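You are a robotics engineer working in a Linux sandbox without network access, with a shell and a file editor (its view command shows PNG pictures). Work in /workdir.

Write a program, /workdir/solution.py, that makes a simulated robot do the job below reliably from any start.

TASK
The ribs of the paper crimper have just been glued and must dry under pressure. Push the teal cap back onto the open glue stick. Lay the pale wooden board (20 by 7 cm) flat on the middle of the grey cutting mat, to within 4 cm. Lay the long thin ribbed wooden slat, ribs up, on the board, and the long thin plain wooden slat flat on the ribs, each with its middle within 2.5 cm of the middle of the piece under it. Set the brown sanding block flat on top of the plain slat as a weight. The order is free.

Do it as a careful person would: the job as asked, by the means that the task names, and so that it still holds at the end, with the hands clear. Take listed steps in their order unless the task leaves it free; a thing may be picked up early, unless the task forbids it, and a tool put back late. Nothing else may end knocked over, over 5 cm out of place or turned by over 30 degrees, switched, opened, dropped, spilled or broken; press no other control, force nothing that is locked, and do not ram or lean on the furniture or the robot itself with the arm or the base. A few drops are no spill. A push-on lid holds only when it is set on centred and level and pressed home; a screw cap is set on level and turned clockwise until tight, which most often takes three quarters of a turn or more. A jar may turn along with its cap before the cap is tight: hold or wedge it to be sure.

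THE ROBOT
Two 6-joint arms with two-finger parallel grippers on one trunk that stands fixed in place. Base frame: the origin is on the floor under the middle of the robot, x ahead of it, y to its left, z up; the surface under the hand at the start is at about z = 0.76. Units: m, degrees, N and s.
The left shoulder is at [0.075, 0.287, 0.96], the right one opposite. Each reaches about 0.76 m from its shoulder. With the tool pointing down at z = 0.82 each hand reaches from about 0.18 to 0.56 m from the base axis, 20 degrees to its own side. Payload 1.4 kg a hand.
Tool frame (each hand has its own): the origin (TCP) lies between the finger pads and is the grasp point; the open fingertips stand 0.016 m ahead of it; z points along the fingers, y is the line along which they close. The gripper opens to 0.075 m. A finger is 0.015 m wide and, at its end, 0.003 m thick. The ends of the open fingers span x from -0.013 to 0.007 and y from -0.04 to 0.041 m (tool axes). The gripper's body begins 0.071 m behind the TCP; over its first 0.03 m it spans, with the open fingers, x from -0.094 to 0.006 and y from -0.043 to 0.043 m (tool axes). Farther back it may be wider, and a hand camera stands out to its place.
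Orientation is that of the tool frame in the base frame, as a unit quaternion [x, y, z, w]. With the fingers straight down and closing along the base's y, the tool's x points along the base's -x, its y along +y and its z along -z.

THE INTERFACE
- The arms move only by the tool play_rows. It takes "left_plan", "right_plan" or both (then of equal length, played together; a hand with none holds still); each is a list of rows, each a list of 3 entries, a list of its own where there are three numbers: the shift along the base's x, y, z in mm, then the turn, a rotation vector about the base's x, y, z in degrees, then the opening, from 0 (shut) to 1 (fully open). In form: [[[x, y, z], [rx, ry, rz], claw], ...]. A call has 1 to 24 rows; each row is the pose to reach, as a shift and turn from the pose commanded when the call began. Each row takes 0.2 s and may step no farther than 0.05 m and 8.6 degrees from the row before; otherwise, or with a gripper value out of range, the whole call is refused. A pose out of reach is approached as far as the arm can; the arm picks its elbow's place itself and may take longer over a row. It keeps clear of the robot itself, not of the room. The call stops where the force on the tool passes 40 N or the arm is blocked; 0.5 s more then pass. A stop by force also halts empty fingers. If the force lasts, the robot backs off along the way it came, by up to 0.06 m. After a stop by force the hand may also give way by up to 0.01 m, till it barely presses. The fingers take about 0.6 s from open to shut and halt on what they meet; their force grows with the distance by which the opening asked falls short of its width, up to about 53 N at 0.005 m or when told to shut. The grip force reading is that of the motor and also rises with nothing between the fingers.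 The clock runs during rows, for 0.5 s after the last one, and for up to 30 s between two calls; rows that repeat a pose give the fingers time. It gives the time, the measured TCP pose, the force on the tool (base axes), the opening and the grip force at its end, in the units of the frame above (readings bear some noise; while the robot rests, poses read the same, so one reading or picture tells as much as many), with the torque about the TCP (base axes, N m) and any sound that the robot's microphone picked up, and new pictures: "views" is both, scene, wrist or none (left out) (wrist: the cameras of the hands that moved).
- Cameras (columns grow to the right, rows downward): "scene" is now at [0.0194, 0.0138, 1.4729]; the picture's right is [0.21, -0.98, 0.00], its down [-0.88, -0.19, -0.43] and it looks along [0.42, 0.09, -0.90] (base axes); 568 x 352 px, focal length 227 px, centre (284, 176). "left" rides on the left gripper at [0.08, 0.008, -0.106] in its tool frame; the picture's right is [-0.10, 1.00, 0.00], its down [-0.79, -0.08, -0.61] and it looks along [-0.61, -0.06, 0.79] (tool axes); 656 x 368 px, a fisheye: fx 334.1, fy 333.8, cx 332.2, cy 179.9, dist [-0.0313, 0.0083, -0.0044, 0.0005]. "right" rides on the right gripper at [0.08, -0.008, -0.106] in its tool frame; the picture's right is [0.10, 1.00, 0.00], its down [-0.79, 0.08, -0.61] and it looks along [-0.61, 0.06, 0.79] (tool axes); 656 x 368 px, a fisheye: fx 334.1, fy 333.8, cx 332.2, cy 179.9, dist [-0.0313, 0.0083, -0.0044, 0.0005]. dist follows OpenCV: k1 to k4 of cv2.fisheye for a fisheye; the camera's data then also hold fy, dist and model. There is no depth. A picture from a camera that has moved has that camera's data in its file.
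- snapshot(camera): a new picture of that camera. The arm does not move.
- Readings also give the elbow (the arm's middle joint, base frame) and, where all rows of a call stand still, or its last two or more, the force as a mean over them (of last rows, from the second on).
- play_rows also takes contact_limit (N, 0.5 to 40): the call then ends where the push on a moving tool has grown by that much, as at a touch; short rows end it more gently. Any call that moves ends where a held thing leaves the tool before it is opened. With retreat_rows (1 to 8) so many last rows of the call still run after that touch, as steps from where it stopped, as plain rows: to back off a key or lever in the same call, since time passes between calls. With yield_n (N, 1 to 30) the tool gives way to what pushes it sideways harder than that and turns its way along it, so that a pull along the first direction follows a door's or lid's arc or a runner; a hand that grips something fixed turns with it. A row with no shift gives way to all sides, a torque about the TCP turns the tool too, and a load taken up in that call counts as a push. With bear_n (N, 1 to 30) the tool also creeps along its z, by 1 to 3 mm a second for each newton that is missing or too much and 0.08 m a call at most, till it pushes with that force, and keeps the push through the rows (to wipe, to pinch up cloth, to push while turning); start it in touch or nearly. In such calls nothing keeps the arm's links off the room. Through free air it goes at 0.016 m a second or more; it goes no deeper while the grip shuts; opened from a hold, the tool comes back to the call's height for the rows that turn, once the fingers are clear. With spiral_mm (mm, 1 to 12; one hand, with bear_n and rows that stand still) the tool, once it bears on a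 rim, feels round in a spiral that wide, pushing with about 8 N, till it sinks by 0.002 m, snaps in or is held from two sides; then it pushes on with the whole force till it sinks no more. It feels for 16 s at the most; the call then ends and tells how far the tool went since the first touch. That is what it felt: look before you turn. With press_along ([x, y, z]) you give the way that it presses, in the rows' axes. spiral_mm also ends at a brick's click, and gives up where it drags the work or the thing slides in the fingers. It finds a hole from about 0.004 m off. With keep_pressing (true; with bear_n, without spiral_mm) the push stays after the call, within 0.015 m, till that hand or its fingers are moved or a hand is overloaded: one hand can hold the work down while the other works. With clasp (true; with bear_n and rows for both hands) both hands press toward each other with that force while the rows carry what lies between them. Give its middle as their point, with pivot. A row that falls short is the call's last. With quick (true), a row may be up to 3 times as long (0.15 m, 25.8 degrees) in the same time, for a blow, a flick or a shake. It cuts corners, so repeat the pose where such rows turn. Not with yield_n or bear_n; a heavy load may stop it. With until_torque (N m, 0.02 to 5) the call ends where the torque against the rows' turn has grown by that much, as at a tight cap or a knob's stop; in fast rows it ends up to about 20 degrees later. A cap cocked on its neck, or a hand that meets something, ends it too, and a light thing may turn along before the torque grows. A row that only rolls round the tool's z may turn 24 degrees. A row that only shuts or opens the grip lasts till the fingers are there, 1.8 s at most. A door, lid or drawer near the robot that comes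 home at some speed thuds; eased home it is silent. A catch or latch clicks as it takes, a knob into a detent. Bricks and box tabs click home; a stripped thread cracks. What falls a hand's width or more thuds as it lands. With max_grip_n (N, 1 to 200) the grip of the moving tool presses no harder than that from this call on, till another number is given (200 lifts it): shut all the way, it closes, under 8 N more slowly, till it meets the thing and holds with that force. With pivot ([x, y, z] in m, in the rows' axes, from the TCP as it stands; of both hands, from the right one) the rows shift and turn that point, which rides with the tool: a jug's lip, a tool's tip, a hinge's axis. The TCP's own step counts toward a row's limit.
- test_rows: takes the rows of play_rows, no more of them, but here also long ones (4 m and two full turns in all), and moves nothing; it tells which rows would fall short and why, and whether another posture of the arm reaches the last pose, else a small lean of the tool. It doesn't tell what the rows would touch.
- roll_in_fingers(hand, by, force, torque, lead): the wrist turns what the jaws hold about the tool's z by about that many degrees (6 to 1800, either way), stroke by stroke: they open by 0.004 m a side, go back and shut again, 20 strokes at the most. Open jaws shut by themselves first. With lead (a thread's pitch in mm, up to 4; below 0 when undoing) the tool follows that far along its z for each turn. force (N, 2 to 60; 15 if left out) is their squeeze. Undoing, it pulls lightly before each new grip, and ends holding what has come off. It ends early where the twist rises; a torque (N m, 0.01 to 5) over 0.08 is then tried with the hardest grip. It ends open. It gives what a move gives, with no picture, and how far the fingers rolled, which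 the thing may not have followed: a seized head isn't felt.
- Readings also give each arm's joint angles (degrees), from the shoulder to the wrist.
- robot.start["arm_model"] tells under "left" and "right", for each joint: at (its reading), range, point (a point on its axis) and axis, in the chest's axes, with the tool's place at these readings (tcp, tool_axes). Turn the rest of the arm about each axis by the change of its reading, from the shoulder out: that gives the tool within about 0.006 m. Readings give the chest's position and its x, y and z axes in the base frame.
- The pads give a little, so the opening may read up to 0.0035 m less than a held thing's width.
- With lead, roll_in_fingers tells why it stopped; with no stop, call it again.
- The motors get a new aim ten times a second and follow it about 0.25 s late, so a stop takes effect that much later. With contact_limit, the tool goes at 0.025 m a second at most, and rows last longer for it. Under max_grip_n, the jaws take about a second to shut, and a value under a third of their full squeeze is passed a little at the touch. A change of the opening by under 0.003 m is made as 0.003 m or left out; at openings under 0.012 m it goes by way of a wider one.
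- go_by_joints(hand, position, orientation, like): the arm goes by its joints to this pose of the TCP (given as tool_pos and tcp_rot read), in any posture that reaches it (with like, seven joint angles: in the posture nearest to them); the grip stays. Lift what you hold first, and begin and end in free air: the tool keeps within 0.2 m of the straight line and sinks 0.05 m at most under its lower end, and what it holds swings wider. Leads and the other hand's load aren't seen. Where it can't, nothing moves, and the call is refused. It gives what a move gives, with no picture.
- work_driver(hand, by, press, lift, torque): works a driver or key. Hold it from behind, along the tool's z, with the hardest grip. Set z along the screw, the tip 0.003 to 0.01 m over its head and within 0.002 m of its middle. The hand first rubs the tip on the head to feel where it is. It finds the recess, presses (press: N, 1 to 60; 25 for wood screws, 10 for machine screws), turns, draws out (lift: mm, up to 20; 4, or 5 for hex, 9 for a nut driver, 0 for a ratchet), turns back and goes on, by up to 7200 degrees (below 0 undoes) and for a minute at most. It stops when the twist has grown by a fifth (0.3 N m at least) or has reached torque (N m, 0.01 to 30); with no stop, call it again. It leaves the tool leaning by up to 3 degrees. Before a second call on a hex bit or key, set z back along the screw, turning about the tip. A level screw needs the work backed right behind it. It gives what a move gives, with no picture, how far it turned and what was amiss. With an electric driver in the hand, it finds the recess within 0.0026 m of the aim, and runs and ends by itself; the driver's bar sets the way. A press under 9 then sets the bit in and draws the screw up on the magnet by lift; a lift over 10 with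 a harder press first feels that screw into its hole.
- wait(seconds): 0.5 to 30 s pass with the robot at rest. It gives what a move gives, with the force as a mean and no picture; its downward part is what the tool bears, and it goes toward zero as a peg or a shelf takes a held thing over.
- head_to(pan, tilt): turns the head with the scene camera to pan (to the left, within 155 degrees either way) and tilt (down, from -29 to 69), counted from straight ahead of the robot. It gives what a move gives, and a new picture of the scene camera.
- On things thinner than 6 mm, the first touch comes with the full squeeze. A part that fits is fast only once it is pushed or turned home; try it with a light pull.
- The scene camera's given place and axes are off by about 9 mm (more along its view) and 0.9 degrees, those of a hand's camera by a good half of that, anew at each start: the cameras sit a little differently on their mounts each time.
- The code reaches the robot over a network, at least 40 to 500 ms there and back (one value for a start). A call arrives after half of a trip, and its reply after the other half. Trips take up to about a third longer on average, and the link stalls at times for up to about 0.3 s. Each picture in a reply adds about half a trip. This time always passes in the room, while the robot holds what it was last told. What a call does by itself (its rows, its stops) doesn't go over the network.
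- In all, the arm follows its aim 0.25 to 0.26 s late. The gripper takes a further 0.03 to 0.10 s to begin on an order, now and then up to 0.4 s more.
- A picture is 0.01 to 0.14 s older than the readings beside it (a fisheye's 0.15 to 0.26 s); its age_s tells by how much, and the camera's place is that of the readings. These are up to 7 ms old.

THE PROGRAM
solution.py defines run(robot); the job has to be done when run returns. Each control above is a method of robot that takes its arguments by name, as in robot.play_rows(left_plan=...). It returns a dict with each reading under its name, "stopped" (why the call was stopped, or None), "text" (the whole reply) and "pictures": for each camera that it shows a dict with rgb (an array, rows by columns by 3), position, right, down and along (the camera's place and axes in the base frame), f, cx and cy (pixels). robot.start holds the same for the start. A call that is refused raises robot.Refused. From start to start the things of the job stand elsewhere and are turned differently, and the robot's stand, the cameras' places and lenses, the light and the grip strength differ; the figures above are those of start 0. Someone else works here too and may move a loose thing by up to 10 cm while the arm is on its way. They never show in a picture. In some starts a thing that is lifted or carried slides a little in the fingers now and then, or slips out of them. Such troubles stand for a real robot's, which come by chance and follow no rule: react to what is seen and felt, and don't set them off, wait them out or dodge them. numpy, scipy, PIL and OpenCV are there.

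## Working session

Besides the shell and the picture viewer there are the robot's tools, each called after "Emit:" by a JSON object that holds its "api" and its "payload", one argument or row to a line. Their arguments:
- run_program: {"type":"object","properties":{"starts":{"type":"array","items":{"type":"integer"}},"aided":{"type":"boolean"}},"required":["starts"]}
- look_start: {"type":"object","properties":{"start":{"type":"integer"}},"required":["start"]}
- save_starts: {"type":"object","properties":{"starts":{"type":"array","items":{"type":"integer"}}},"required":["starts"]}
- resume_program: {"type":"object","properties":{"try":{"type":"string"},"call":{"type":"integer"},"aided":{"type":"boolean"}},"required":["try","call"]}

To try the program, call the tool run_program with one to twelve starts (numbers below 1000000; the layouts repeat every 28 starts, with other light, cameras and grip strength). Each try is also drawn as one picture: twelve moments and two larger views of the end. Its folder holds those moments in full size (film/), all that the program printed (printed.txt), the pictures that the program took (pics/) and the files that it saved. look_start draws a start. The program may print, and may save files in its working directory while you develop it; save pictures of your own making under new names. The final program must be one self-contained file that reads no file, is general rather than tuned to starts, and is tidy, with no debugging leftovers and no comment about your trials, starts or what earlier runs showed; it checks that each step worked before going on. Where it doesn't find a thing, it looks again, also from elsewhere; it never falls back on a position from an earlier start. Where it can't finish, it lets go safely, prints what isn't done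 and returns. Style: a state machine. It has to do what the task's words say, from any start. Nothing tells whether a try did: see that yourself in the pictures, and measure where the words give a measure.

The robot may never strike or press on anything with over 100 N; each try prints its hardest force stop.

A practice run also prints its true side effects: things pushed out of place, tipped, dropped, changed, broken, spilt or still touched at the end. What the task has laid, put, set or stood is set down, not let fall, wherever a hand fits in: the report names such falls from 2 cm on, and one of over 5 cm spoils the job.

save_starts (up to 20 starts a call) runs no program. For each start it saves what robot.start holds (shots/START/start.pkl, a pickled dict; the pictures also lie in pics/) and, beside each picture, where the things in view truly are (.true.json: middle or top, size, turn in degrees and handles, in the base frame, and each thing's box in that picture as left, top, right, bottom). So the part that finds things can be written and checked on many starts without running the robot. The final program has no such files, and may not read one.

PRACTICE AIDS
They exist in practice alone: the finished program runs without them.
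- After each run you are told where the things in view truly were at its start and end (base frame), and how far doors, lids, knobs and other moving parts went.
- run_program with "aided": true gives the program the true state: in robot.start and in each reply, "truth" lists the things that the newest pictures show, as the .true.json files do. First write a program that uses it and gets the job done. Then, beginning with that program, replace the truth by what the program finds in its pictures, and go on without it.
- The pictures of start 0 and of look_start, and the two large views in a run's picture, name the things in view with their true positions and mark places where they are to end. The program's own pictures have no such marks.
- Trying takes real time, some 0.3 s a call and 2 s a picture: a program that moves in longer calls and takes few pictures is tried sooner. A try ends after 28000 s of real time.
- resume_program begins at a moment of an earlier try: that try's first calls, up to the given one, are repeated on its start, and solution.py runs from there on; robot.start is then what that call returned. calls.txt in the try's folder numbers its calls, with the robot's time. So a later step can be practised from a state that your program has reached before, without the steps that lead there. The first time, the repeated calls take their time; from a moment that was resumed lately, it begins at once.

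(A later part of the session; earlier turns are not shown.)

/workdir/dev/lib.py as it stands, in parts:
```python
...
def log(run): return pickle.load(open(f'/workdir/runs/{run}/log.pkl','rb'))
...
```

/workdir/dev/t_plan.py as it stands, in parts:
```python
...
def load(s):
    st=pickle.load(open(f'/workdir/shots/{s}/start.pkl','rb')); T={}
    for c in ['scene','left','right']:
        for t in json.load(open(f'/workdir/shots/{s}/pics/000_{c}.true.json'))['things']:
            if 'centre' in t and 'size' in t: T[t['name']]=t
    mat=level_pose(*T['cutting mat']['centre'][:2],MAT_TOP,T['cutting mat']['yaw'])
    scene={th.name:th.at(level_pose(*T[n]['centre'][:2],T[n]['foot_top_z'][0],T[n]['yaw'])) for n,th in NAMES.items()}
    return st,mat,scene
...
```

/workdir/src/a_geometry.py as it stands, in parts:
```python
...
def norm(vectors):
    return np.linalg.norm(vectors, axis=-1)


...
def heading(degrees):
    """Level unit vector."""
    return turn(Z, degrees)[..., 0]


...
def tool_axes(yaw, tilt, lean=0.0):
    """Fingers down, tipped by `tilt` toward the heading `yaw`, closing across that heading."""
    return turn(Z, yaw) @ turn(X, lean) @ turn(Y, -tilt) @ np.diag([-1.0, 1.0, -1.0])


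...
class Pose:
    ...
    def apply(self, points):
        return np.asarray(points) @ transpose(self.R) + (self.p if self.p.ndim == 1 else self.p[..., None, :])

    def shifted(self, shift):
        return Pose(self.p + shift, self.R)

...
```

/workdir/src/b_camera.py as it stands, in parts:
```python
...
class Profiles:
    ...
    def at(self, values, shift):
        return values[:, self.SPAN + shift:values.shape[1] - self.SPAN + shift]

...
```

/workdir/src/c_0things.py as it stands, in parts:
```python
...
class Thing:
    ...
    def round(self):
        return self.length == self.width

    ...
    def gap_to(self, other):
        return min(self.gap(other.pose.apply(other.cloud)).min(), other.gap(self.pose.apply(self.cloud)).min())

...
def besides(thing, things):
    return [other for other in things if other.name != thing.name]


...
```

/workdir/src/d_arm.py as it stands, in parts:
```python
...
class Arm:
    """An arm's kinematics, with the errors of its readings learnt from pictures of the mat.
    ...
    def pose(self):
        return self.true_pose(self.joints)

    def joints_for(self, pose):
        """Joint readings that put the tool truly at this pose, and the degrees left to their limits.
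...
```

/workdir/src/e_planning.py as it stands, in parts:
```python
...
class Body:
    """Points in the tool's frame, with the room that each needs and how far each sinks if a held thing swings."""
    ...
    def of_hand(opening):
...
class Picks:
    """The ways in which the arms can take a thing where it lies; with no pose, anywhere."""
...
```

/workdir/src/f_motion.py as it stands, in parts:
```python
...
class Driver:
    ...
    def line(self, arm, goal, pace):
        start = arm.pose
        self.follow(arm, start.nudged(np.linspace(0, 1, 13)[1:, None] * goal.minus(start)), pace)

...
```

```bash
cd /workdir && cat src/a_geometry.py; grep -h "disturbed" runs/0{3,4}*/out.txt | tr -s ' ' | sed 's/[0-9]\+)/N)/g' | sort | uniq -c | sort -rn | head -20; ls -d runs/0{3,4}* | wc -l
```

```text
"""Caps the glue stick and stacks board, ribbed slat, plain slat and sanding block on the cutting mat.

The printed mat is the landmark: it places every picture and corrects the arms' readings. The things
are found by their colour and outline, and are checked anew in every picture, also while they are held.

The job is a state machine that moves one thing at a time:

    SURVEY -> SEARCH -> DECIDE -> APPROACH -> GRASP -> CARRY -> PRESS_CAP or SET_DOWN -> RELEASE -> DECIDE
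    DECIDE -> CONFIRM -> DONE              when nothing is left to do
    any state -> RECOVER -> SURVEY         when a step did not work
    any state -> GIVE_UP -> DONE           after too many setbacks
"""

import itertools
from contextlib import suppress
from dataclasses import dataclass, replace
from enum import Enum, auto
from functools import cached_property, partial

import cv2
import numpy as np
from scipy.ndimage import maximum_filter1d, uniform_filter1d
from scipy.spatial.transform import Rotation

X, Y, Z = np.eye(3)

# ---------------------------------------------------------------- geometry
# Metres and degrees. Rotations and poses may be stacked along leading axes.


def turn(axis, degrees):
    """Rotation matrix about a unit axis."""
    x, y, z = axis
    cross = np.array([[0, -z, y], [z, 0, -x], [-y, x, 0]])
    angle = np.radians(degrees)[..., None, None]
    return np.eye(3) + np.sin(angle) * cross + (1 - np.cos(angle)) * (cross @ cross)


def from_rotvec(degrees):
    return Rotation.from_rotvec(np.radians(degrees)).as_matrix()


def to_rotvec(matrix):
    return np.degrees(Rotation.from_matrix(matrix).as_rotvec())


def transpose(matrix):
    return np.swapaxes(matrix, -1, -2)


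def rotate(matrix, vector):
    return (matrix @ np.asarray(vector)[..., None])[..., 0]


def norm(vectors):
    return np.linalg.norm(vectors, axis=-1)


def unit(vectors):
    return vectors / (norm(vectors)[..., None] + 1e-12)


def heading(degrees):
    """Level unit vector."""
    return turn(Z, degrees)[..., 0]


def bearing(vector):
    return np.degrees(np.arctan2(vector[..., 1], vector[..., 0]))


def wrap(degrees, period=360):
    return (degrees + period / 2) % period - period / 2


def combinations(*values):
    """Every combination of the values, as rows."""
    return np.array(list(itertools.product(*values)), float)


def tool_axes(yaw, tilt, lean=0.0):
    """Fingers down, tipped by `tilt` toward the heading `yaw`, closing across that heading."""
    return turn(Z, yaw) @ turn(X, lean) @ turn(Y, -tilt) @ np.diag([-1.0, 1.0, -1.0])


def tool_angles(axes):
    """Yaw, tilt and lean of a tool."""
    yaw, lean, pitch = Rotation.from_matrix(axes @ np.diag([-1.0, 1.0, -1.0])).as_euler("ZXY", degrees=True)
    return np.array([yaw, -pitch, lean])


@dataclass(frozen=True, eq=False)
class Pose:
    p: np.ndarray
    R: np.ndarray

    def __matmul__(self, other):
        return Pose(self.p + rotate(self.R, other.p), self.R @ other.R)

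    def __getitem__(self, index):
        shape = np.broadcast_shapes(self.p.shape[:-1], self.R.shape[:-2])
        return Pose(np.broadcast_to(self.p, shape + (3,))[index], np.broadcast_to(self.R, shape + (3, 3))[index])

    def then(self, pose):
        """These stacked poses and one more."""
        return Pose(np.r_[self.p, [pose.p]], np.r_[self.R, [pose.R]])

    def inverse(self):
        return Pose(-rotate(transpose(self.R), self.p), transpose(self.R))

    def apply(self, points):
        return np.asarray(points) @ transpose(self.R) + (self.p if self.p.ndim == 1 else self.p[..., None, :])

    def shifted(self, shift):
        return Pose(self.p + shift, self.R)

    def turned(self, axis, degrees):
        """Turned about one of its own axes."""
        return Pose(self.p, self.R @ turn(axis, degrees))

    def nudged(self, step):
        """Moved by a shift and a rotation vector in the parent's axes."""
        return Pose(self.p + step[..., :3], from_rotvec(step[..., 3:6]) @ self.R)

    def minus(self, other):
        return np.concatenate([self.p - other.p, to_rotvec(self.R @ transpose(other.R))], -1)

    @property
    def yaw(self):
        return bearing(self.R[..., 0])


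def level_pose(x, y, z, yaw):
    return Pose(np.array([x, y, z], float), turn(Z, yaw))


def apart(a, b):
    """Level distance between two poses."""
    return norm((a.p - b.p)[..., :2])


def jacobian(function, x, steps):
    value = function(x)
    columns = [(function(x + e) - value) / h for e, h in zip(np.diag(steps), steps)]
    return value, np.stack(columns, -1)


POSE_STEPS = np.array([1e-5] * 3 + [1e-3] * 3)


     24  disturbed [('ribbed slat', N)]
     11  disturbed [('plain slat', N)]
      3  disturbed [('sanding block', N)]
      3  disturbed [('board', N)]
77
```

```bash
cd /workdir && cat dev/tracer.py; cat > dev/t_moved.py <<'E'
import sys; sys.path.insert(0,'/workdir/dev')
sys.argv=sys.argv[:1]
from t_plan import *
tot={}
for s in range(28):
    st,mat,scene=load(s); arms=[Arm(n,st) for n in('left','right')]; scene.pop('cap'); line=[]
    for name in ('board','ribbed slat','plain slat','sanding block'):
        bad=[]
        for r in (0.07,0.10):
          for a in range(0,360,30):
            th=scene[name].at(scene[name].pose.shifted(r*heading(a)))
            if any(th.gap_to(o)<0.01 for o in besides(th,scene.values())): continue
            ok=bool(Picks(arms,th,list(scene.values()),leaning=True).options)
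            t=tot.setdefault(name,[0,0]); t[1]+=1
            if not ok: t[0]+=1; bad.append((int(r*100),a))
        if bad: line.append(f'{name} {scene[name].pose.p[:2]} y{scene[name].pose.yaw:.0f}: {bad}')
    print(s,line,flush=True)
print(tot)
E
python3 dev/t_moved.py
```

```text
# ======================= development only
import pickle,time
np.set_printoptions(precision=3,suppress=True,linewidth=200)
NAMES={'scrap board':BOARD,'three-rib crimper slat':RIBBED,'spare slat':PLAIN,'sanding block':BLOCK,'glue stick':STICK,'glue stick cap':CAP}
OUT=open('out.txt','w'); LOG=[]; STATE=['']; TRUTH={}; LASTPIC={}; JOB=[]; CLOCK=[0,0]
def say(*a): print(*a,file=OUT,flush=True)
class Spy:
    def __init__(s,robot):
        s.r=robot; s.start=robot.start; s.Refused=robot.Refused; s.note(robot.start)
    def note(s,r):
        s.fresh=[t['name'] for t in r.get('truth') or [] if 'centre' in t and 'size' in t]
        TRUTH.update({t['name']:t for t in r.get('truth') or [] if 'centre' in t and 'size' in t})
        LASTPIC.update(r.get('pictures') or {}); CLOCK[0]=r.get('time_s',CLOCK[0])
    def __getattr__(s,n):
        def call(**k):
            CLOCK[1]+=1; r=getattr(s.r,n)(**k); s.note(r); return r
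        return call
def _true(name,S):
    k=next(k for k,v in NAMES.items() if v.name==name)
    if k not in TRUTH or 'cutting mat' not in TRUTH: return None
    t,m=TRUTH[k],TRUTH['cutting mat']; tm=level_pose(*m['centre'][:2],MAT_TOP,m['yaw'])
    return S.mat@level_pose(0,0,0,round((tm.yaw-S.mat.yaw)/180)*180)@tm.inverse()@level_pose(*t['centre'],t['yaw']),t.get('tilt',0)
def _err(th,S):
    r=_true(th.name,S)
    if r is None: return None
    c=th.pose.apply([0,0,(.089 if th.name==STICK.name else th.height)/2]); ax=np.eye(3) if th.round else r[0].R
    return np.r_[(c-r[0].p)@ax*1e3,0 if th.round else wrap(th.pose.yaw-r[0].yaw,180),r[1]]
REG=[None]; _register=register
def register(*a,**k):
    REG[0]=_register(*a,**k); return REG[0]
_read=Arm.read
def _rd(self,reply):
    _read(self,reply); self.force=np.array(reply[f'{self.name}_wrist_force'])
Arm.read=_rd
def _wrap():
    for st in State:
        n=st.name.lower()
        if hasattr(Job,n):
            def w(self,f=getattr(Job,n),n=n):
                STATE[0]=n; t0=time.time(); JOB[:]=[self]
                try: r=f(self)
                except Exception as e: say('!!',n,repr(e),'call',CLOCK[1]); raise
                if n=='decide' and r is State.APPROACH:
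                    t=self.transfer; a=tool_angles(t.grasp.R)
                    say(f'== {t.thing.name} {t.arm.name} tilt {a[1]:.0f} lean {a[2]:.0f} off {t.grasp.p[0]*np.cos(np.radians(a[0]))*1e3:.0f} cost {t.cost:.1f}',t.thing.pose.p,'%.0f'%t.thing.pose.yaw,'->',t.target.p,'%.0f'%t.target.yaw,'%.0fs'%(time.time()-t0),'t=%.0f call %d'%tuple(CLOCK))
                if n=='approach' and r is State.DECIDE: say('   disturbed',[(t.name,round(displacement(t,self.scene[t.name])*1e3)) for t in self.moved()])
                if n=='set_down':
                    t=self.transfer; g=self.place_pose(); a=t.arm.pose
                    if t.thing.slat: say('   touch',((a.p-g.p)@turn(Z,tool_angles(g.R)[0])*1e3).round(1),'tips %.1f'%((a.p[2]-tips_below(a.R,.02)-t.target.p[2])*1e3),'F',t.arm.force)
                if n=='release':
                    t=self.transfer; e=_err(t.thing.at(t.target),self.sight)
                    if e is not None: say('   placed (target-true)',e.round(1))
                return r
            setattr(Job,n,w)
    def entry(S,cam,view,held,arm):
        pic=dict(LASTPIC[cam]); pic['rgb']=cv2.imencode('.png',np.asarray(pic['rgb'],np.uint8))[1].tobytes()
        e=dict(tag=STATE[0],cam=cam,pic=pic,T=dict(TRUTH),pose=(view.pose.p,view.pose.R),capped=S.capped,mat=(S.mat.p,S.mat.R),call=CLOCK[1],
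               scene={n:(t.pose.p,t.pose.R) for n,t in S.scene.items()},doubted=set(S.doubted),hidden=np.packbits(view.hidden>.5),whites=dict(S.whites),held=None)
        if arm:
            c=arm.camera_in_tool(); e.update(tool=(arm.pose.p,arm.pose.R),mount=(c.p,c.R),opening=arm.opening,joints=arm.joints)
            if held: g=JOB[0].transfer.grasp; e['held']=(held.name,g.p,g.R); e['exact']=True
        LOG.append(e); return len(LOG)-1
    NOTE=['']
    f3=Arm.learn
    def learn(self,view,mat,things):
        p0=self.pose; f3(self,view,mat,things); j=self.pose.minus(p0); f=REG[0]
        NOTE[0]=f'{f.agreeing}/{f.expected} j{norm(j[:3])*1e3:.1f}'
    Arm.learn=learn
    f4=Sight.hand_view
    def hv(self,arm,held=None):
        v=f4(self,arm,held); v.k=entry(self,arm.name,v,held,arm); v.cam=arm.name
        if not arm.calibrated: say('   look',v.k,arm.name[0],'uncalibrated',NOTE[0])
        return v
    Sight.hand_view=hv
    f6=Sight.place_head
    def ph(self,view):
        ok=f6(self,view); NOTE[0]=''
        if self.mat is not None: view.k=entry(self,'scene',view,None,None); view.cam='scene'
        if not ok: say('   head not placed')
        return ok
    Sight.place_head=ph
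    f5=Sight.update
    def up(self,view,held=None):
        before=dict(self.scene); f5(self,view,held); o=[]; j=JOB[0]
        for n,t in self.scene.items():
            if held and n==held.name: t=held
            elif n in before and displacement(before[n],t)>.006: o.append(f'~{n[:6]}{displacement(before[n],t)*1e3:.0f}')
            e=_err(t,self); cur=j.transfer and j.transfer.thing.name==n
            if e is not None and (cur or (abs(e)>[10,6,3.5,3,3]).any()): o.append(f'{"*" if cur else ""}{n[:6]}{e.round(1 if cur else 0)}')
        if held: o.append('op%.1f'%(j.transfer.arm.opening*1e3))
        say('   look',view.k,view.cam[0],STATE[0][:5],NOTE[0],*o,self.missing() or '')
    Sight.update=up
    f0=Driver.touch_down
    def td(self,arm,goal,deepest):
        r=f0(self,arm,goal,deepest); say('   touch',((arm.pose.p-goal.p)@turn(Z,tool_angles(goal.R)[0])*1e3).round(1),'aim depth %.1f'%((arm.true_pose(arm.aim).p[2]-goal.p[2])*1e3),'F',arm.force); return r
    Driver.touch_down=td
    f2=Driver.press
    def pr(self,arm,pose,more):
        f2(self,arm,pose,more); say('   press',((arm.pose.p-pose.p)@turn(Z,tool_angles(pose.R)[0])*1e3).round(1),(arm.aim-arm.joints).round(1)[1:4],'F',arm.force)
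    Driver.press=pr
    f1=Driver.read
    def rd(self,reply):
        f1(self,reply)
        if reply.get('heard') or reply.get('stopped'): say('   HEARD/STOP',STATE[0],reply.get('heard'),reply.get('stopped'),reply['time_s'],[a.force for a in self.arms],[a.opening for a in self.arms])
    Driver.read=rd
_wrap()
def run(robot):
    try: Job(Spy(robot)).run()
    finally: pickle.dump(LOG,open('log.pkl','wb')); say('end t=%.0f call %d'%tuple(CLOCK))
_recover=Job.recover
def _rec(self):
    if self.setbacks>=2 and not self.transfer and getattr(self,'idle',0)>=1: return State.GIVE_UP
    self.idle=0 if self.transfer else getattr(self,'idle',0)+1
    return _recover(self)
Job.recover=_rec
0 []
1 ['ribbed slat [ 0.731 -0.16 ] y45: [(10, 0), (10, 30), (10, 330)]']
2 []
3 ['sanding block [0.598 0.209] y81: [(7, 0), (7, 330), (10, 0), (10, 30), (10, 300), (10, 330)]']
4 []
5 []
6 []
7 ['board [ 0.533 -0.096] y105: [(10, 0), (10, 330)]', 'ribbed slat [ 0.677 -0.294] y45: [(10, 330)]']
8 ['sanding block [0.574 0.085] y-177: [(10, 300)]']
9 ['ribbed slat [ 0.771 -0.112] y45: [(7, 0), (7, 30), (7, 60), (7, 300), (7, 330), (10, 0), (10, 30), (10, 60), (10, 300), (10, 330)]']
10 []
11 ['ribbed slat [ 0.705 -0.091] y45: [(10, 0)]']
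12 []
13 ['plain slat [0.245 0.104] y45: [(10, 150)]']
14 ['ribbed slat [ 0.772 -0.161] y45: [(7, 0), (7, 30), (7, 60), (7, 300), (7, 330), (10, 0), (10, 30), (10, 60), (10, 300), (10, 330)]', 'sanding block [0.602 0.157] y83: [(7, 0), (7, 30), (7, 330), (10, 0), (10, 30), (10, 300), (10, 330)]']
15 ['ribbed slat [ 0.739 -0.04 ] y45: [(7, 0), (7, 30), (10, 0), (10, 30), (10, 60), (10, 330)]']
16 ['ribbed slat [ 0.707 -0.151] y45: [(10, 0)]']
17 ['ribbed slat [ 0.663 -0.356] y45: [(10, 0), (10, 300), (10, 330)]']
18 []
19 []
20 []
21 ['ribbed slat [ 0.73  -0.042] y45: [(7, 0), (10, 0), (10, 30), (10, 60), (10, 330)]', 'sanding block [0.588 0.063] y-138: [(10, 0)]']
22 ['ribbed slat [ 0.727 -0.1  ] y45: [(10, 0), (10, 30), (10, 330)]']
23 []
24 []
25 []
26 ['board [ 0.492 -0.066] y111: [(10, 0)]', 'sanding block [0.608 0.109] y96: [(10, 0), (10, 30), (10, 330)]']
27 ['ribbed slat [ 0.743 -0.203] y45: [(7, 0), (7, 330), (10, 0), (10, 30), (10, 300), (10, 330)]']
{'board': [3, 493], 'ribbed slat': [49, 591], 'plain slat': [1, 580], 'sanding block': [18, 514]}
```

```bash
cd /workdir && cat > dev/t_moves.py <<'E'
import pickle,glob,numpy as np
rows=[]
for f in sorted(glob.glob('runs/0[2-4]*/log.pkl')):
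    try: L=pickle.load(open(f,'rb'))
    except Exception as e: continue
    prev=None
    for e in L:
        T=e.get('T') or {}
        if prev is not None and e['tag'] in('approach','search','survey','confirm') and prev['tag'] in ('approach','search','survey','release','confirm'):
            for n in T:
                if n in prev['T'] and n!='cutting mat':
                    a,b=np.array(prev['T'][n]['centre']),np.array(T[n]['centre'])
                    if np.linalg.norm(a-b)>.02 and abs(a[2]-b[2])<.004:
                        d=lambda p:min(np.hypot(p[0]-.075,p[1]-s*.287) for s in(1,-1))
                        rows.append((n[:9],f[5:17],e['tag'][:4],a[:2].round(3),((b-a)[:2]*1e3).round(),round(np.linalg.norm(a-b)*1e3),round(T[n]['yaw']-prev['T'][n]['yaw']),round(d(a),3),round(d(b),3)))
        prev=e
for r in sorted(rows,key=lambda r:(r[0],r[-1])): print(*r)
E
python3 dev/t_moves.py
```

```text
sanding b 022_start56/ appr [0.443 0.122] [-21. -53.] 57 -2 0.403 0.41
sanding b 023_start80/ appr [0.431 0.099] [35. 53.] 64 0 0.403 0.414
sanding b 041_start179 appr [0.467 0.074] [64. 12.] 65 0 0.446 0.498
sanding b 039_start148 appr [0.574 0.085] [-30. -52.] 60 357 0.538 0.533
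sanding b 041_start171 appr [0.588 0.219] [  6. -84.] 84 1 0.517 0.541
sanding b 022_start68/ appr [0.553 0.143] [ 19. -88.] 90 0 0.499 0.548
sanding b 022_start62/ appr [ 0.564 -0.044] [ 65. -67.] 93 0 0.546 0.581
sanding b 023_start82/ surv [0.608 0.109] [ 42. -71.] 82 9 0.562 0.627
sanding b 028_start104 appr [0.573 0.077] [ 73. -66.] 98 -4 0.54 0.634
scrap boa 028_start103 appr [ 0.471 -0.089] [-28. -69.] 74 0 0.443 0.39
scrap boa 040_start160 appr [ 0.411 -0.087] [ 70. -19.] 73 0 0.391 0.445
scrap boa 023_start74/ appr [ 0.474 -0.162] [17. 56.] 59 0 0.418 0.454
scrap boa 020_start46/ appr [ 0.485 -0.054] [ 15. -51.] 53 0 0.472 0.462
scrap boa 041_start178 appr [ 0.491 -0.085] [35. 39.] 52 0 0.462 0.511
scrap boa 022_start67/ appr [ 0.492 -0.116] [45. 61.] 76 2 0.451 0.517
scrap boa 027_start100 appr [ 0.51  -0.166] [53. 59.] 79 0 0.452 0.52
scrap boa 023_start72/ appr [ 0.51  -0.166] [66. 47.] 81 0 0.452 0.528
scrap boa 039_start151 appr [ 0.492 -0.116] [76. 30.] 82 -1 0.451 0.532
scrap boa 021_start51/ appr [ 0.549 -0.113] [33. 38.] 50 0 0.505 0.55
scrap boa 020_start43/ appr [ 0.507 -0.051] [81. 15.] 82 -2 0.492 0.571
spare sla 039_start149 appr [0.286 0.138] [90. -5.] 90 -4 0.258 0.338
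spring cl 020_start41/ appr [0.874 0.168] [-67. 102.] 122 2 0.808 0.732
spring cl 021_start41/ appr [0.874 0.168] [-67. 102.] 122 2 0.808 0.732
spring cl 022_start56/ appr [0.874 0.168] [-67. 102.] 122 2 0.808 0.732
spring cl 022_start56/ appr [0.874 0.168] [-67. 102.] 122 2 0.808 0.732
spring cl 022_start56/ appr [0.874 0.168] [-67. 102.] 122 2 0.808 0.732
spring cl 022_start56/ conf [0.874 0.168] [-67. 102.] 122 2 0.808 0.732
spring cl 023_start80/ appr [0.874 0.168] [-67. 102.] 122 2 0.808 0.732
spring cl 026_start84/ appr [0.874 0.168] [-67. 102.] 122 2 0.808 0.732
spring cl 026_start84/ appr [0.874 0.168] [-67. 102.] 122 2 0.808 0.732
spring cl 026_start84/ conf [0.874 0.168] [-67. 102.] 122 2 0.808 0.732
spring cl 028_start108 appr [0.874 0.168] [-67. 102.] 122 2 0.808 0.732
spring cl 028_start112 appr [0.874 0.168] [-67. 102.] 122 2 0.808 0.732
spring cl 028_start112 appr [0.874 0.168] [-67. 102.] 122 2 0.808 0.732
spring cl 028_start112 conf [0.874 0.168] [-67. 102.] 122 2 0.808 0.732
spring cl 032_start108 appr [0.874 0.168] [-67. 102.] 122 2 0.808 0.732
spring cl 038_start140 appr [0.874 0.168] [-67. 101.] 121 2 0.808 0.732
spring cl 038_start140 appr [0.874 0.168] [-67. 101.] 121 2 0.808 0.732
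spring cl 038_start140 conf [0.874 0.168] [-67. 101.] 121 2 0.808 0.732
spring cl 038_start164 appr [0.874 0.168] [-67. 102.] 122 2 0.808 0.732
spring cl 041_start168 appr [0.874 0.168] [-67. 101.] 121 2 0.808 0.732
spring cl 041_start168 appr [0.874 0.168] [-67. 101.] 121 2 0.808 0.732
spring cl 041_start168 conf [0.874 0.168] [-67. 101.] 121 2 0.808 0.732
spring cl 032_start122 appr [0.909 0.203] [-67. 102.] 122 2 0.838 0.767
spring cl 032_start122 surv [0.909 0.203] [-67. 102.] 122 2 0.838 0.767
spring cl 032_start122 sear [0.909 0.203] [-67. 102.] 122 2 0.838 0.767
spring cl 032_start122 sear [0.909 0.203] [-67. 102.] 122 2 0.838 0.767
spring cl 032_start122 sear [0.909 0.203] [-67. 102.] 122 2 0.838 0.767
spring cl 032_start122 sear [0.909 0.203] [-67. 102.] 122 2 0.838 0.767
spring cl 032_start122 sear [0.909 0.203] [-67. 102.] 122 2 0.838 0.767
spring cl 032_start122 sear [0.909 0.203] [-67. 102.] 122 2 0.838 0.767
spring cl 032_start122 sear [0.909 0.203] [-67. 102.] 122 2 0.838 0.767
spring cl 032_start122 sear [0.909 0.203] [-67. 102.] 122 2 0.838 0.767
spring cl 032_start122 sear [0.909 0.203] [-67. 102.] 122 2 0.838 0.767
spring cl 032_start122 sear [0.909 0.203] [-67. 102.] 122 2 0.838 0.767
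spring cl 032_start122 sear [0.909 0.203] [-67. 102.] 122 2 0.838 0.767
spring cl 032_start122 sear [0.909 0.203] [-67. 102.] 122 2 0.838 0.767
spring cl 020_start39/ appr [0.909 0.132] [-67. 102.] 122 2 0.848 0.769
spring cl 021_start51/ appr [0.909 0.132] [-67. 102.] 122 2 0.848 0.769
spring cl 021_start54/ appr [0.909 0.133] [-67. 101.] 121 2 0.848 0.769
spring cl 021_start55/ surv [0.909 0.132] [-67. 102.] 122 2 0.848 0.769
spring cl 022_start55/ appr [0.909 0.132] [-67. 102.] 122 2 0.848 0.769
spring cl 022_start67/ appr [0.909 0.132] [-67. 102.] 122 2 0.848 0.769
spring cl 022_start68/ appr [0.909 0.133] [-67. 101.] 121 2 0.848 0.769
spring cl 023_start82/ appr [0.909 0.133] [-67. 101.] 121 2 0.848 0.769
spring cl 027_start95/ appr [0.909 0.132] [-67. 102.] 122 2 0.848 0.769
spring cl 027_start96/ appr [0.909 0.133] [-67. 101.] 121 2 0.848 0.769
spring cl 028_start106 appr [0.909 0.132] [-67. 102.] 122 2 0.848 0.769
spring cl 028_start110 appr [0.909 0.133] [-67. 101.] 121 2 0.848 0.769
spring cl 028_start111 appr [0.909 0.132] [-67. 102.] 122 2 0.848 0.769
spring cl 032_start123 appr [0.909 0.132] [-67. 102.] 122 2 0.848 0.769
spring cl 032_start124 appr [0.909 0.133] [-67. 101.] 121 2 0.848 0.769
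spring cl 034_start134 sear [0.909 0.132] [-67. 102.] 122 2 0.848 0.769
spring cl 034_start134 sear [0.909 0.132] [-67. 102.] 122 2 0.848 0.769
spring cl 038_start138 appr [0.909 0.132] [-67. 102.] 122 2 0.848 0.769
spring cl 039_start151 appr [0.909 0.132] [-67. 102.] 122 2 0.848 0.769
spring cl 040_start152 appr [0.909 0.132] [-67. 102.] 122 2 0.848 0.769
spring cl 040_start166 appr [0.909 0.132] [-67. 102.] 122 2 0.848 0.769
spring cl 022_start62/ appr [0.909 0.062] [-67. 102.] 122 2 0.864 0.777
spring cl 022_start64/ appr [0.944 0.168] [-67. 101.] 121 2 0.877 0.802
spring cl 023_start64/ appr [0.944 0.168] [-67. 101.] 121 2 0.877 0.802
spring cl 023_start70/ sear [0.944 0.168] [-67. 102.] 122 2 0.877 0.802
spring cl 023_start70/ sear [0.944 0.168] [-67. 102.] 122 2 0.877 0.802
spring cl 023_start70/ sear [0.944 0.168] [-67. 102.] 122 2 0.877 0.802
spring cl 023_start70/ sear [0.944 0.168] [-67. 102.] 122 2 0.877 0.802
spring cl 023_start70/ sear [0.944 0.168] [-67. 102.] 122 2 0.877 0.802
spring cl 023_start70/ sear [0.944 0.168] [-67. 102.] 122 2 0.877 0.802
spring cl 023_start70/ sear [0.944 0.168] [-67. 102.] 122 2 0.877 0.802
spring cl 023_start70/ sear [0.944 0.168] [-67. 102.] 122 2 0.877 0.802
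spring cl 023_start70/ sear [0.944 0.168] [-67. 102.] 122 2 0.877 0.802
spring cl 023_start70/ sear [0.944 0.168] [-67. 102.] 122 2 0.877 0.802
spring cl 023_start70/ sear [0.944 0.168] [-67. 102.] 122 2 0.877 0.802
spring cl 023_start70/ sear [0.944 0.168] [-67. 102.] 122 2 0.877 0.802
spring cl 023_start70/ sear [0.944 0.168] [-67. 102.] 122 2 0.877 0.802
spring cl 023_start70/ sear [0.944 0.168] [-67. 102.] 122 2 0.877 0.802
spring cl 040_start161 appr [0.944 0.168] [-67. 101.] 121 2 0.877 0.802
spring cl 041_start176 appr [0.944 0.168] [-67. 101.] 121 2 0.877 0.802
spring cl 041_start176 appr [0.944 0.168] [-67. 101.] 121 2 0.877 0.802
spring cl 020_start44/ appr [0.944 0.097] [-67. 102.] 122 2 0.89 0.807
spring cl 023_start72/ appr [0.944 0.097] [-67. 102.] 122 2 0.89 0.807
spring cl 027_start100 appr [0.944 0.097] [-67. 102.] 122 2 0.89 0.807
spring cl 027_start100 appr [0.944 0.097] [-67. 102.] 122 2 0.89 0.807
spring cl 034_start128 appr [0.944 0.097] [-67. 102.] 122 2 0.89 0.807
spring cl 038_start156 appr [0.944 0.097] [-67. 102.] 122 2 0.89 0.807
spring cl 038_start156 appr [0.944 0.097] [-67. 102.] 122 2 0.89 0.807
spring cl 020_start41/ appr [0.807 0.27 ] [  67. -102.] 122 -2 0.732 0.808
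spring cl 020_start41/ appr [0.807 0.27 ] [  67. -102.] 122 -2 0.732 0.808
spring cl 020_start41/ appr [0.807 0.27 ] [  67. -102.] 122 -2 0.732 0.808
spring cl 020_start41/ appr [0.807 0.27 ] [  67. -102.] 122 -2 0.732 0.808
spring cl 021_start41/ appr [0.807 0.27 ] [  67. -102.] 122 -2 0.732 0.808
spring cl 021_start41/ appr [0.807 0.27 ] [  67. -102.] 122 -2 0.732 0.808
spring cl 021_start41/ appr [0.807 0.27 ] [  67. -102.] 122 -2 0.732 0.808
spring cl 021_start52/ appr [0.807 0.27 ] [  67. -102.] 122 -2 0.732 0.808
spring cl 021_start69/ appr [0.807 0.27 ] [  67. -102.] 122 -2 0.732 0.808
spring cl 021_start69/ appr [0.807 0.27 ] [  67. -102.] 122 -2 0.732 0.808
spring cl 022_start56/ appr [0.807 0.27 ] [  67. -102.] 122 -2 0.732 0.808
spring cl 022_start56/ appr [0.807 0.27 ] [  67. -102.] 122 -2 0.732 0.808
spring cl 023_start80/ appr [0.807 0.27 ] [  67. -102.] 122 -2 0.732 0.808
spring cl 026_start84/ appr [0.807 0.27 ] [  67. -102.] 122 -2 0.732 0.808
spring cl 026_start84/ appr [0.807 0.27 ] [  67. -102.] 122 -2 0.732 0.808
spring cl 027_start97/ appr [0.807 0.27 ] [  67. -102.] 122 -2 0.732 0.808
spring cl 027_start97/ appr [0.807 0.27 ] [  67. -102.] 122 -2 0.732 0.808
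spring cl 028_start112 appr [0.807 0.27 ] [  67. -102.] 122 -2 0.732 0.808
spring cl 028_start112 appr [0.807 0.27 ] [  67. -102.] 122 -2 0.732 0.808
spring cl 032_start108 appr [0.807 0.27 ] [  67. -102.] 122 -2 0.732 0.808
spring cl 034_start125 appr [0.807 0.269] [  67. -101.] 121 -2 0.732 0.808
spring cl 034_start125 appr [0.807 0.269] [  67. -101.] 121 -2 0.732 0.808
spring cl 038_start140 appr [0.807 0.269] [  67. -101.] 121 -2 0.732 0.808
spring cl 038_start140 appr [0.807 0.269] [  67. -101.] 121 -2 0.732 0.808
spring cl 038_start164 appr [0.807 0.27 ] [  67. -102.] 122 -2 0.732 0.808
spring cl 040_start153 appr [0.807 0.269] [  67. -101.] 121 -2 0.732 0.808
spring cl 040_start153 appr [0.807 0.269] [  67. -101.] 121 -2 0.732 0.808
spring cl 040_start153 appr [0.807 0.269] [  67. -101.] 121 -2 0.732 0.808
spring cl 041_start168 appr [0.807 0.269] [  67. -101.] 121 -2 0.732 0.808
spring cl 041_start168 appr [0.807 0.269] [  67. -101.] 121 -2 0.732 0.808
spring cl 020_start48/ appr [ 0.911 -0.08 ] [ -25. -119.] 122 -2 0.861 0.816
spring cl 020_start48/ appr [ 0.911 -0.08 ] [ -25. -119.] 122 -2 0.861 0.816
spring cl 026_start76/ appr [ 0.911 -0.08 ] [ -25. -119.] 122 -2 0.861 0.816
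spring cl 026_start76/ appr [ 0.911 -0.08 ] [ -25. -119.] 122 -2 0.861 0.816
spring cl 028_start104 appr [ 0.911 -0.08 ] [ -25. -119.] 122 -2 0.861 0.816
spring cl 028_start104 appr [ 0.911 -0.08 ] [ -25. -119.] 122 -2 0.861 0.816
spring cl 040_start160 appr [ 0.911 -0.08 ] [ -25. -119.] 122 -2 0.861 0.816
spring cl 040_start160 appr [ 0.911 -0.08 ] [ -25. -119.] 122 -2 0.861 0.816
spring cl 020_start38/ appr [0.842 0.305] [  67. -101.] 121 -2 0.767 0.838
spring cl 022_start66/ appr [0.842 0.305] [  67. -102.] 122 -2 0.767 0.838
spring cl 027_start94/ appr [0.842 0.305] [  67. -102.] 122 -2 0.767 0.838
spring cl 027_start94/ appr [0.842 0.305] [  67. -102.] 122 -2 0.767 0.838
spring cl 032_start122 sear [0.842 0.305] [  67. -102.] 122 -2 0.767 0.838
spring cl 032_start122 appr [0.842 0.305] [  67. -102.] 122 -2 0.767 0.838
spring cl 032_start122 appr [0.842 0.305] [  67. -102.] 122 -2 0.767 0.838
spring cl 032_start122 sear [0.842 0.305] [  67. -102.] 122 -2 0.767 0.838
spring cl 032_start122 sear [0.842 0.305] [  67. -102.] 122 -2 0.767 0.838
spring cl 032_start122 sear [0.842 0.305] [  67. -102.] 122 -2 0.767 0.838
spring cl 032_start122 sear [0.842 0.305] [  67. -102.] 122 -2 0.767 0.838
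spring cl 032_start122 sear [0.842 0.305] [  67. -102.] 122 -2 0.767 0.838
spring cl 032_start122 sear [0.842 0.305] [  67. -102.] 122 -2 0.767 0.838
spring cl 032_start122 sear [0.842 0.305] [  67. -102.] 122 -2 0.767 0.838
spring cl 032_start122 sear [0.842 0.305] [  67. -102.] 122 -2 0.767 0.838
spring cl 032_start122 sear [0.842 0.305] [  67. -102.] 122 -2 0.767 0.838
spring cl 032_start122 sear [0.842 0.305] [  67. -102.] 122 -2 0.767 0.838
spring cl 032_start122 sear [0.842 0.305] [  67. -102.] 122 -2 0.767 0.838
spring cl 032_start122 sear [0.842 0.305] [  67. -102.] 122 -2 0.767 0.838
spring cl 039_start150 appr [0.842 0.305] [  67. -102.] 122 -2 0.767 0.838
spring cl 039_start150 appr [0.842 0.305] [  67. -102.] 122 -2 0.767 0.838
spring cl 041_start178 appr [0.842 0.305] [  67. -101.] 121 -2 0.767 0.838
spring cl 041_start178 appr [0.842 0.305] [  67. -101.] 121 -2 0.767 0.838
spring cl 039_start147 sear [0.98  0.132] [-67. 102.] 122 2 0.918 0.84
spring cl 039_start147 sear [0.98  0.132] [-67. 102.] 122 2 0.918 0.84
spring cl 020_start39/ appr [0.842 0.234] [  67. -102.] 122 -2 0.769 0.848
spring cl 020_start39/ appr [0.842 0.234] [  67. -102.] 122 -2 0.769 0.848
spring cl 020_start46/ appr [0.842 0.234] [  67. -102.] 122 -2 0.769 0.848
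spring cl 021_start51/ appr [0.842 0.234] [  67. -102.] 122 -2 0.769 0.848
spring cl 021_start54/ appr [0.842 0.234] [  67. -101.] 121 -2 0.769 0.848
spring cl 021_start54/ appr [0.842 0.234] [  67. -101.] 121 -2 0.769 0.848
spring cl 021_start55/ appr [0.842 0.234] [  67. -102.] 122 -2 0.769 0.848
spring cl 021_start61/ appr [0.842 0.234] [  67. -102.] 122 -2 0.769 0.848
spring cl 021_start61/ appr [0.842 0.234] [  67. -102.] 122 -2 0.769 0.848
spring cl 022_start55/ appr [0.842 0.234] [  67. -102.] 122 -2 0.769 0.848
spring cl 022_start55/ appr [0.842 0.234] [  67. -102.] 122 -2 0.769 0.848
spring cl 022_start55/ appr [0.842 0.234] [  67. -102.] 122 -2 0.769 0.848
spring cl 022_start58/ appr [0.842 0.234] [  67. -101.] 121 -2 0.769 0.848
spring cl 022_start67/ appr [0.842 0.234] [  67. -102.] 122 -2 0.769 0.848
spring cl 022_start67/ appr [0.842 0.234] [  67. -102.] 122 -2 0.769 0.848
spring cl 022_start68/ appr [0.842 0.234] [  67. -101.] 121 -2 0.769 0.848
spring cl 022_start68/ appr [0.842 0.234] [  67. -101.] 121 -2 0.769 0.848
spring cl 023_start74/ appr [0.842 0.234] [  67. -102.] 122 -2 0.769 0.848
spring cl 023_start82/ appr [0.842 0.234] [  67. -101.] 121 -2 0.769 0.848
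spring cl 023_start82/ appr [0.842 0.234] [  67. -101.] 121 -2 0.769 0.848
spring cl 026_start83/ appr [0.842 0.234] [  67. -102.] 122 -2 0.769 0.848
spring cl 026_start83/ appr [0.842 0.234] [  67. -102.] 122 -2 0.769 0.848
spring cl 026_start86/ appr [0.842 0.234] [  67. -102.] 122 -2 0.769 0.848
spring cl 026_start89/ appr [0.842 0.234] [  67. -102.] 122 -2 0.769 0.848
spring cl 027_start95/ appr [0.842 0.234] [  67. -102.] 122 -2 0.769 0.848
spring cl 027_start96/ appr [0.842 0.234] [  67. -101.] 121 -2 0.769 0.848
spring cl 027_start96/ appr [0.842 0.234] [  67. -101.] 121 -2 0.769 0.848
spring cl 027_start96/ appr [0.842 0.234] [  67. -101.] 121 -2 0.769 0.848
spring cl 028_start107 appr [0.842 0.234] [  67. -102.] 122 -2 0.769 0.848
spring cl 028_start110 appr [0.842 0.234] [  67. -101.] 121 -2 0.769 0.848
spring cl 028_start110 appr [0.842 0.234] [  67. -101.] 121 -2 0.769 0.848
spring cl 028_start111 appr [0.842 0.234] [  67. -102.] 122 -2 0.769 0.848
spring cl 028_start111 appr [0.842 0.234] [  67. -102.] 122 -2 0.769 0.848
spring cl 032_start114 appr [0.842 0.234] [  67. -102.] 122 -2 0.769 0.848
spring cl 032_start117 appr [0.842 0.234] [  67. -102.] 122 -2 0.769 0.848
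spring cl 032_start117 appr [0.842 0.234] [  67. -102.] 122 -2 0.769 0.848
spring cl 032_start123 appr [0.842 0.234] [  67. -102.] 122 -2 0.769 0.848
spring cl 032_start124 appr [0.842 0.234] [  67. -101.] 121 -2 0.769 0.848
spring cl 032_start124 appr [0.842 0.234] [  67. -101.] 121 -2 0.769 0.848
spring cl 032_start124 appr [0.842 0.234] [  67. -101.] 121 -2 0.769 0.848
spring cl 034_start134 sear [0.842 0.234] [  67. -102.] 122 -2 0.769 0.848
spring cl 034_start134 sear [0.842 0.234] [  67. -102.] 122 -2 0.769 0.848
spring cl 034_start135 appr [0.842 0.234] [  67. -102.] 122 -2 0.769 0.848
spring cl 038_start138 appr [0.842 0.234] [  67. -102.] 122 -2 0.769 0.848
spring cl 038_start138 appr [0.842 0.234] [  67. -102.] 122 -2 0.769 0.848
spring cl 038_start139 appr [0.842 0.234] [  67. -102.] 122 -2 0.769 0.848
spring cl 038_start139 appr [0.842 0.234] [  67. -102.] 122 -2 0.769 0.848
spring cl 038_start142 appr [0.842 0.234] [  67. -102.] 122 -2 0.769 0.848
spring cl 039_start139 appr [0.842 0.234] [  67. -102.] 122 -2 0.769 0.848
spring cl 039_start139 appr [0.842 0.234] [  67. -102.] 122 -2 0.769 0.848
spring cl 039_start145 appr [0.842 0.234] [  67. -102.] 122 -2 0.769 0.848
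spring cl 039_start151 appr [0.842 0.234] [  67. -102.] 122 -2 0.769 0.848
spring cl 040_start152 appr [0.842 0.234] [  67. -102.] 122 -2 0.769 0.848
spring cl 040_start152 appr [0.842 0.234] [  67. -102.] 122 -2 0.769 0.848
spring cl 040_start152 appr [0.842 0.234] [  67. -102.] 122 -2 0.769 0.848
spring cl 040_start163 appr [0.842 0.234] [  67. -102.] 122 -2 0.769 0.848
spring cl 040_start166 appr [0.842 0.234] [  67. -102.] 122 -2 0.769 0.848
spring cl 040_start166 appr [0.842 0.234] [  67. -102.] 122 -2 0.769 0.848
spring cl 040_start167 appr [0.842 0.234] [  67. -102.] 122 -2 0.769 0.848
spring cl 040_start167 appr [0.842 0.234] [  67. -102.] 122 -2 0.769 0.848
spring cl 041_start170 appr [0.842 0.234] [  67. -102.] 122 -2 0.769 0.848
spring cl 041_start173 appr [0.842 0.234] [  67. -102.] 122 -2 0.769 0.848
spring cl 020_start34/ appr [0.842 0.163] [  67. -101.] 121 -2 0.777 0.864
spring cl 021_start53/ appr [0.842 0.164] [  67. -102.] 122 -2 0.777 0.864
spring cl 022_start62/ appr [0.842 0.164] [  67. -102.] 122 -2 0.777 0.864
spring cl 023_start73/ appr [0.842 0.163] [  67. -101.] 121 -2 0.777 0.864
spring cl 026_start81/ appr [0.842 0.163] [  67. -101.] 121 -2 0.777 0.864
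spring cl 027_start101 appr [0.842 0.163] [  67. -101.] 121 -2 0.777 0.864
spring cl 027_start90/ appr [0.842 0.163] [  67. -101.] 121 -2 0.777 0.864
spring cl 028_start109 appr [0.842 0.164] [  67. -102.] 122 -2 0.777 0.864
spring cl 032_start118 appr [0.842 0.163] [  67. -101.] 121 -2 0.777 0.864
spring cl 038_start137 appr [0.842 0.163] [  67. -101.] 121 -2 0.777 0.864
spring cl 039_start146 appr [0.842 0.163] [  67. -101.] 121 -2 0.777 0.864
spring cl 040_start165 appr [0.842 0.163] [  67. -101.] 121 -2 0.777 0.864
spring cl 041_start174 appr [0.842 0.163] [  67. -101.] 121 -2 0.777 0.864
spring cl 020_start42/ appr [0.877 0.27 ] [  67. -102.] 122 -2 0.802 0.877
spring cl 020_start43/ appr [0.877 0.27 ] [  67. -102.] 122 -2 0.802 0.877
spring cl 020_start49/ appr [0.877 0.27 ] [  67. -102.] 122 -2 0.802 0.877
spring cl 020_start49/ appr [0.877 0.27 ] [  67. -102.] 122 -2 0.802 0.877
spring cl 022_start57/ appr [0.877 0.27 ] [  67. -102.] 122 -2 0.802 0.877
spring cl 022_start59/ appr [0.877 0.269] [  67. -101.] 121 -2 0.802 0.877
spring cl 022_start64/ appr [0.877 0.269] [  67. -101.] 121 -2 0.802 0.877
spring cl 022_start64/ appr [0.877 0.269] [  67. -101.] 121 -2 0.802 0.877
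spring cl 023_start64/ appr [0.877 0.269] [  67. -101.] 121 -2 0.802 0.877
spring cl 023_start64/ appr [0.877 0.269] [  67. -101.] 121 -2 0.802 0.877
spring cl 023_start70/ sear [0.877 0.27 ] [  67. -102.] 122 -2 0.802 0.877
spring cl 023_start70/ sear [0.877 0.27 ] [  67. -102.] 122 -2 0.802 0.877
spring cl 023_start70/ sear [0.877 0.27 ] [  67. -102.] 122 -2 0.802 0.877
spring cl 023_start70/ sear [0.877 0.27 ] [  67. -102.] 122 -2 0.802 0.877
spring cl 023_start70/ sear [0.877 0.27 ] [  67. -102.] 122 -2 0.802 0.877
spring cl 023_start70/ sear [0.877 0.27 ] [  67. -102.] 122 -2 0.802 0.877
spring cl 023_start70/ sear [0.877 0.27 ] [  67. -102.] 122 -2 0.802 0.877
spring cl 023_start70/ sear [0.877 0.27 ] [  67. -102.] 122 -2 0.802 0.877
spring cl 023_start70/ sear [0.877 0.27 ] [  67. -102.] 122 -2 0.802 0.877
spring cl 023_start70/ sear [0.877 0.27 ] [  67. -102.] 122 -2 0.802 0.877
spring cl 023_start70/ sear [0.877 0.27 ] [  67. -102.] 122 -2 0.802 0.877
spring cl 023_start70/ sear [0.877 0.27 ] [  67. -102.] 122 -2 0.802 0.877
spring cl 023_start70/ sear [0.877 0.27 ] [  67. -102.] 122 -2 0.802 0.877
spring cl 023_start70/ sear [0.877 0.27 ] [  67. -102.] 122 -2 0.802 0.877
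spring cl 023_start71/ appr [0.877 0.27 ] [  67. -102.] 122 -2 0.802 0.877
spring cl 026_start77/ appr [0.877 0.269] [  67. -101.] 121 -2 0.802 0.877
spring cl 026_start85/ appr [0.877 0.27 ] [  67. -102.] 122 -2 0.802 0.877
spring cl 026_start87/ appr [0.877 0.269] [  67. -101.] 121 -2 0.802 0.877
spring cl 027_start92/ appr [0.877 0.269] [  67. -101.] 121 -2 0.802 0.877
spring cl 027_start92/ appr [0.877 0.269] [  67. -101.] 121 -2 0.802 0.877
spring cl 027_start93/ appr [0.877 0.27 ] [  67. -102.] 122 -2 0.802 0.877
spring cl 027_start98/ appr [0.877 0.269] [  67. -101.] 121 -2 0.802 0.877
spring cl 027_start99/ appr [0.877 0.27 ] [  67. -102.] 122 -2 0.802 0.877
spring cl 028_start105 appr [0.877 0.269] [  67. -101.] 121 -2 0.802 0.877
spring cl 028_start105 appr [0.877 0.269] [  67. -101.] 121 -2 0.802 0.877
spring cl 028_start113 appr [0.877 0.269] [  67. -101.] 121 -2 0.802 0.877
spring cl 032_start115 appr [0.877 0.27 ] [  67. -102.] 122 -2 0.802 0.877
spring cl 032_start120 appr [0.877 0.27 ] [  67. -102.] 122 -2 0.802 0.877
spring cl 034_start127 appr [0.877 0.27 ] [  67. -102.] 122 -2 0.802 0.877
spring cl 038_start141 appr [0.877 0.269] [  67. -101.] 121 -2 0.802 0.877
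spring cl 038_start143 appr [0.877 0.27 ] [  67. -102.] 122 -2 0.802 0.877
spring cl 038_start155 appr [0.877 0.27 ] [  67. -102.] 122 -2 0.802 0.877
spring cl 039_start148 appr [0.877 0.269] [  67. -101.] 121 -2 0.802 0.877
spring cl 039_start148 appr [0.877 0.269] [  67. -101.] 121 -2 0.802 0.877
spring cl 039_start149 appr [0.877 0.27 ] [  67. -102.] 122 -2 0.802 0.877
spring cl 040_start154 appr [0.877 0.269] [  67. -101.] 121 -2 0.802 0.877
spring cl 040_start161 appr [0.877 0.269] [  67. -101.] 121 -2 0.802 0.877
spring cl 041_start169 appr [0.877 0.269] [  67. -101.] 121 -2 0.802 0.877
spring cl 041_start169 appr [0.877 0.269] [  67. -101.] 121 -2 0.802 0.877
spring cl 041_start171 appr [0.877 0.269] [  67. -101.] 121 -2 0.802 0.877
spring cl 041_start176 appr [0.877 0.269] [  67. -101.] 121 -2 0.802 0.877
spring cl 041_start176 appr [0.877 0.269] [  67. -101.] 121 -2 0.802 0.877
spring cl 034_start128 appr [0.877 0.199] [  67. -102.] 122 -2 0.807 0.89
spring cl 038_start156 appr [0.877 0.199] [  67. -102.] 122 -2 0.807 0.89
spring cl 023_start63/ appr [0.913 0.234] [  67. -102.] 122 -2 0.84 0.918
spring cl 026_start63/ appr [0.913 0.234] [  67. -102.] 122 -2 0.84 0.918
spring cl 027_start91/ appr [0.913 0.234] [  67. -101.] 121 -2 0.84 0.918
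spring cl 032_start119 appr [0.913 0.234] [  67. -101.] 121 -2 0.84 0.918
spring cl 039_start147 appr [0.913 0.234] [  67. -102.] 122 -2 0.84 0.918
spring cl 039_start147 sear [0.913 0.234] [  67. -102.] 122 -2 0.84 0.918
three-rib 041_start174 appr [ 0.577 -0.325] [ 91. -11.] 92 -3 0.503 0.595
three-rib 032_start116 appr [ 0.601 -0.196] [ 80. -49.] 94 3 0.534 0.607
three-rib 021_start41/ appr [ 0.704 -0.146] [-41.  74.] 85 -3 0.645 0.626
three-rib 028_start105 appr [ 0.73  -0.042] [-56. -44.] 71 0 0.699 0.632
three-rib 040_start152 surv [ 0.681 -0.135] [ 26. -94.] 98 0 0.625 0.635
three-rib 039_start150 appr [ 0.692 -0.052] [ -8. -51.] 52 -4 0.66 0.636
three-rib 039_start145 appr [ 0.645 -0.19 ] [47. 63.] 79 0 0.578 0.637
three-rib 041_start176 appr [ 0.68  -0.186] [46. 41.] 62 0 0.613 0.666
three-rib 038_start155 appr [ 0.739 -0.04 ] [-19. -75.] 77 -5 0.708 0.668
three-rib 021_start61/ appr [ 0.645 -0.19 ] [86. 45.] 97 0 0.578 0.671
three-rib 040_start163 appr [ 0.665 -0.264] [87. 40.] 96 0 0.59 0.68
three-rib 034_start125 appr [ 0.704 -0.146] [53.  0.] 53 -1 0.645 0.696
three-rib 041_start175 appr [ 0.677 -0.294] [94. 20.] 96 2 0.602 0.696
three-rib 032_start120 surv [ 0.68  -0.186] [ 93. -19.] 95 -2 0.613 0.703
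three-rib 038_start156 surv [ 0.707 -0.151] [54. 38.] 66 0 0.646 0.708
three-rib 026_start70/ appr [ 0.772 -0.161] [57. 52.] 77 0 0.708 0.775
```

```bash
cd /workdir && cp -r src old/src_ctx10 && tail -3 runs/026_start70/printed.txt; cat > dev/t_reach.py <<'E'
import sys; sys.path.insert(0,'/workdir/dev')
sys.argv=sys.argv[:1]
from t_plan import *
st,mat,scene=load(0); arm=Arm('right',st)
for z in (0.76,0.792):
  for tilt,lean,yaw in [(t,0,0) for t in (30,35,40,45,50)]+[(0,l,-90) for l in (-40,-50,40,50,55,60)]:
    r=np.arange(0.5,0.8,0.002); ax=tool_axes(yaw,tilt,lean)
    tips=arm.base*[1,1,0]+r[:,None]*X+z*Z
    tools=Pose(tips-ax@[0,0,.016],ax)[:]
    sp=np.minimum(arm.joints_for(tools)[1],arm.joints_for(tools.shifted(.02*Z))[1]); b=Body.of_hand(0)
    low=(tools[0].apply(b.points)[:,2]-z)[-52:].min()
    print(z,tilt,lean,[r[sp>m].max().round(3) if (sp>m).any() else None for m in (2,0.5)],'low %.3f'%low)
E
python3 dev/t_reach.py
```

```text
DECIDE: there is no way to move the ribbed slat
DECIDE: there is no way to move the ribbed slat
Not done: the ribbed slat is not in its place; the plain slat is not in its place; the sanding block is not in its place
0.76 30 0 [np.float64(0.616), np.float64(0.62)] low 0.069
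0.76 35 0 [np.float64(0.638), np.float64(0.642)] low 0.056
0.76 40 0 [np.float64(0.66), np.float64(0.664)] low 0.044
0.76 45 0 [np.float64(0.68), np.float64(0.684)] low 0.030
0.76 50 0 [np.float64(0.698), np.float64(0.702)] low 0.017
0.76 0 -40 [None, None] low 0.037
0.76 0 -50 [None, None] low 0.021
0.76 0 40 [np.float64(0.694), np.float64(0.696)] low 0.037
0.76 0 50 [np.float64(0.724), np.float64(0.728)] low 0.021
0.76 0 55 [np.float64(0.736), np.float64(0.74)] low 0.012
0.76 0 60 [np.float64(0.746), np.float64(0.75)] low 0.004
0.792 30 0 [np.float64(0.612), np.float64(0.616)] low 0.069
0.792 35 0 [np.float64(0.634), np.float64(0.638)] low 0.056
0.792 40 0 [np.float64(0.656), np.float64(0.66)] low 0.044
0.792 45 0 [np.float64(0.676), np.float64(0.68)] low 0.030
0.792 50 0 [np.float64(0.696), np.float64(0.7)] low 0.017
0.792 0 -40 [None, None] low 0.037
0.792 0 -50 [None, None] low 0.021
0.792 0 40 [np.float64(0.692), np.float64(0.694)] low 0.037
0.792 0 50 [np.float64(0.726), np.float64(0.728)] low 0.021
0.792 0 55 [np.float64(0.738), np.float64(0.742)] low 0.012
0.792 0 60 [np.float64(0.75), np.float64(0.752)] low 0.004
```

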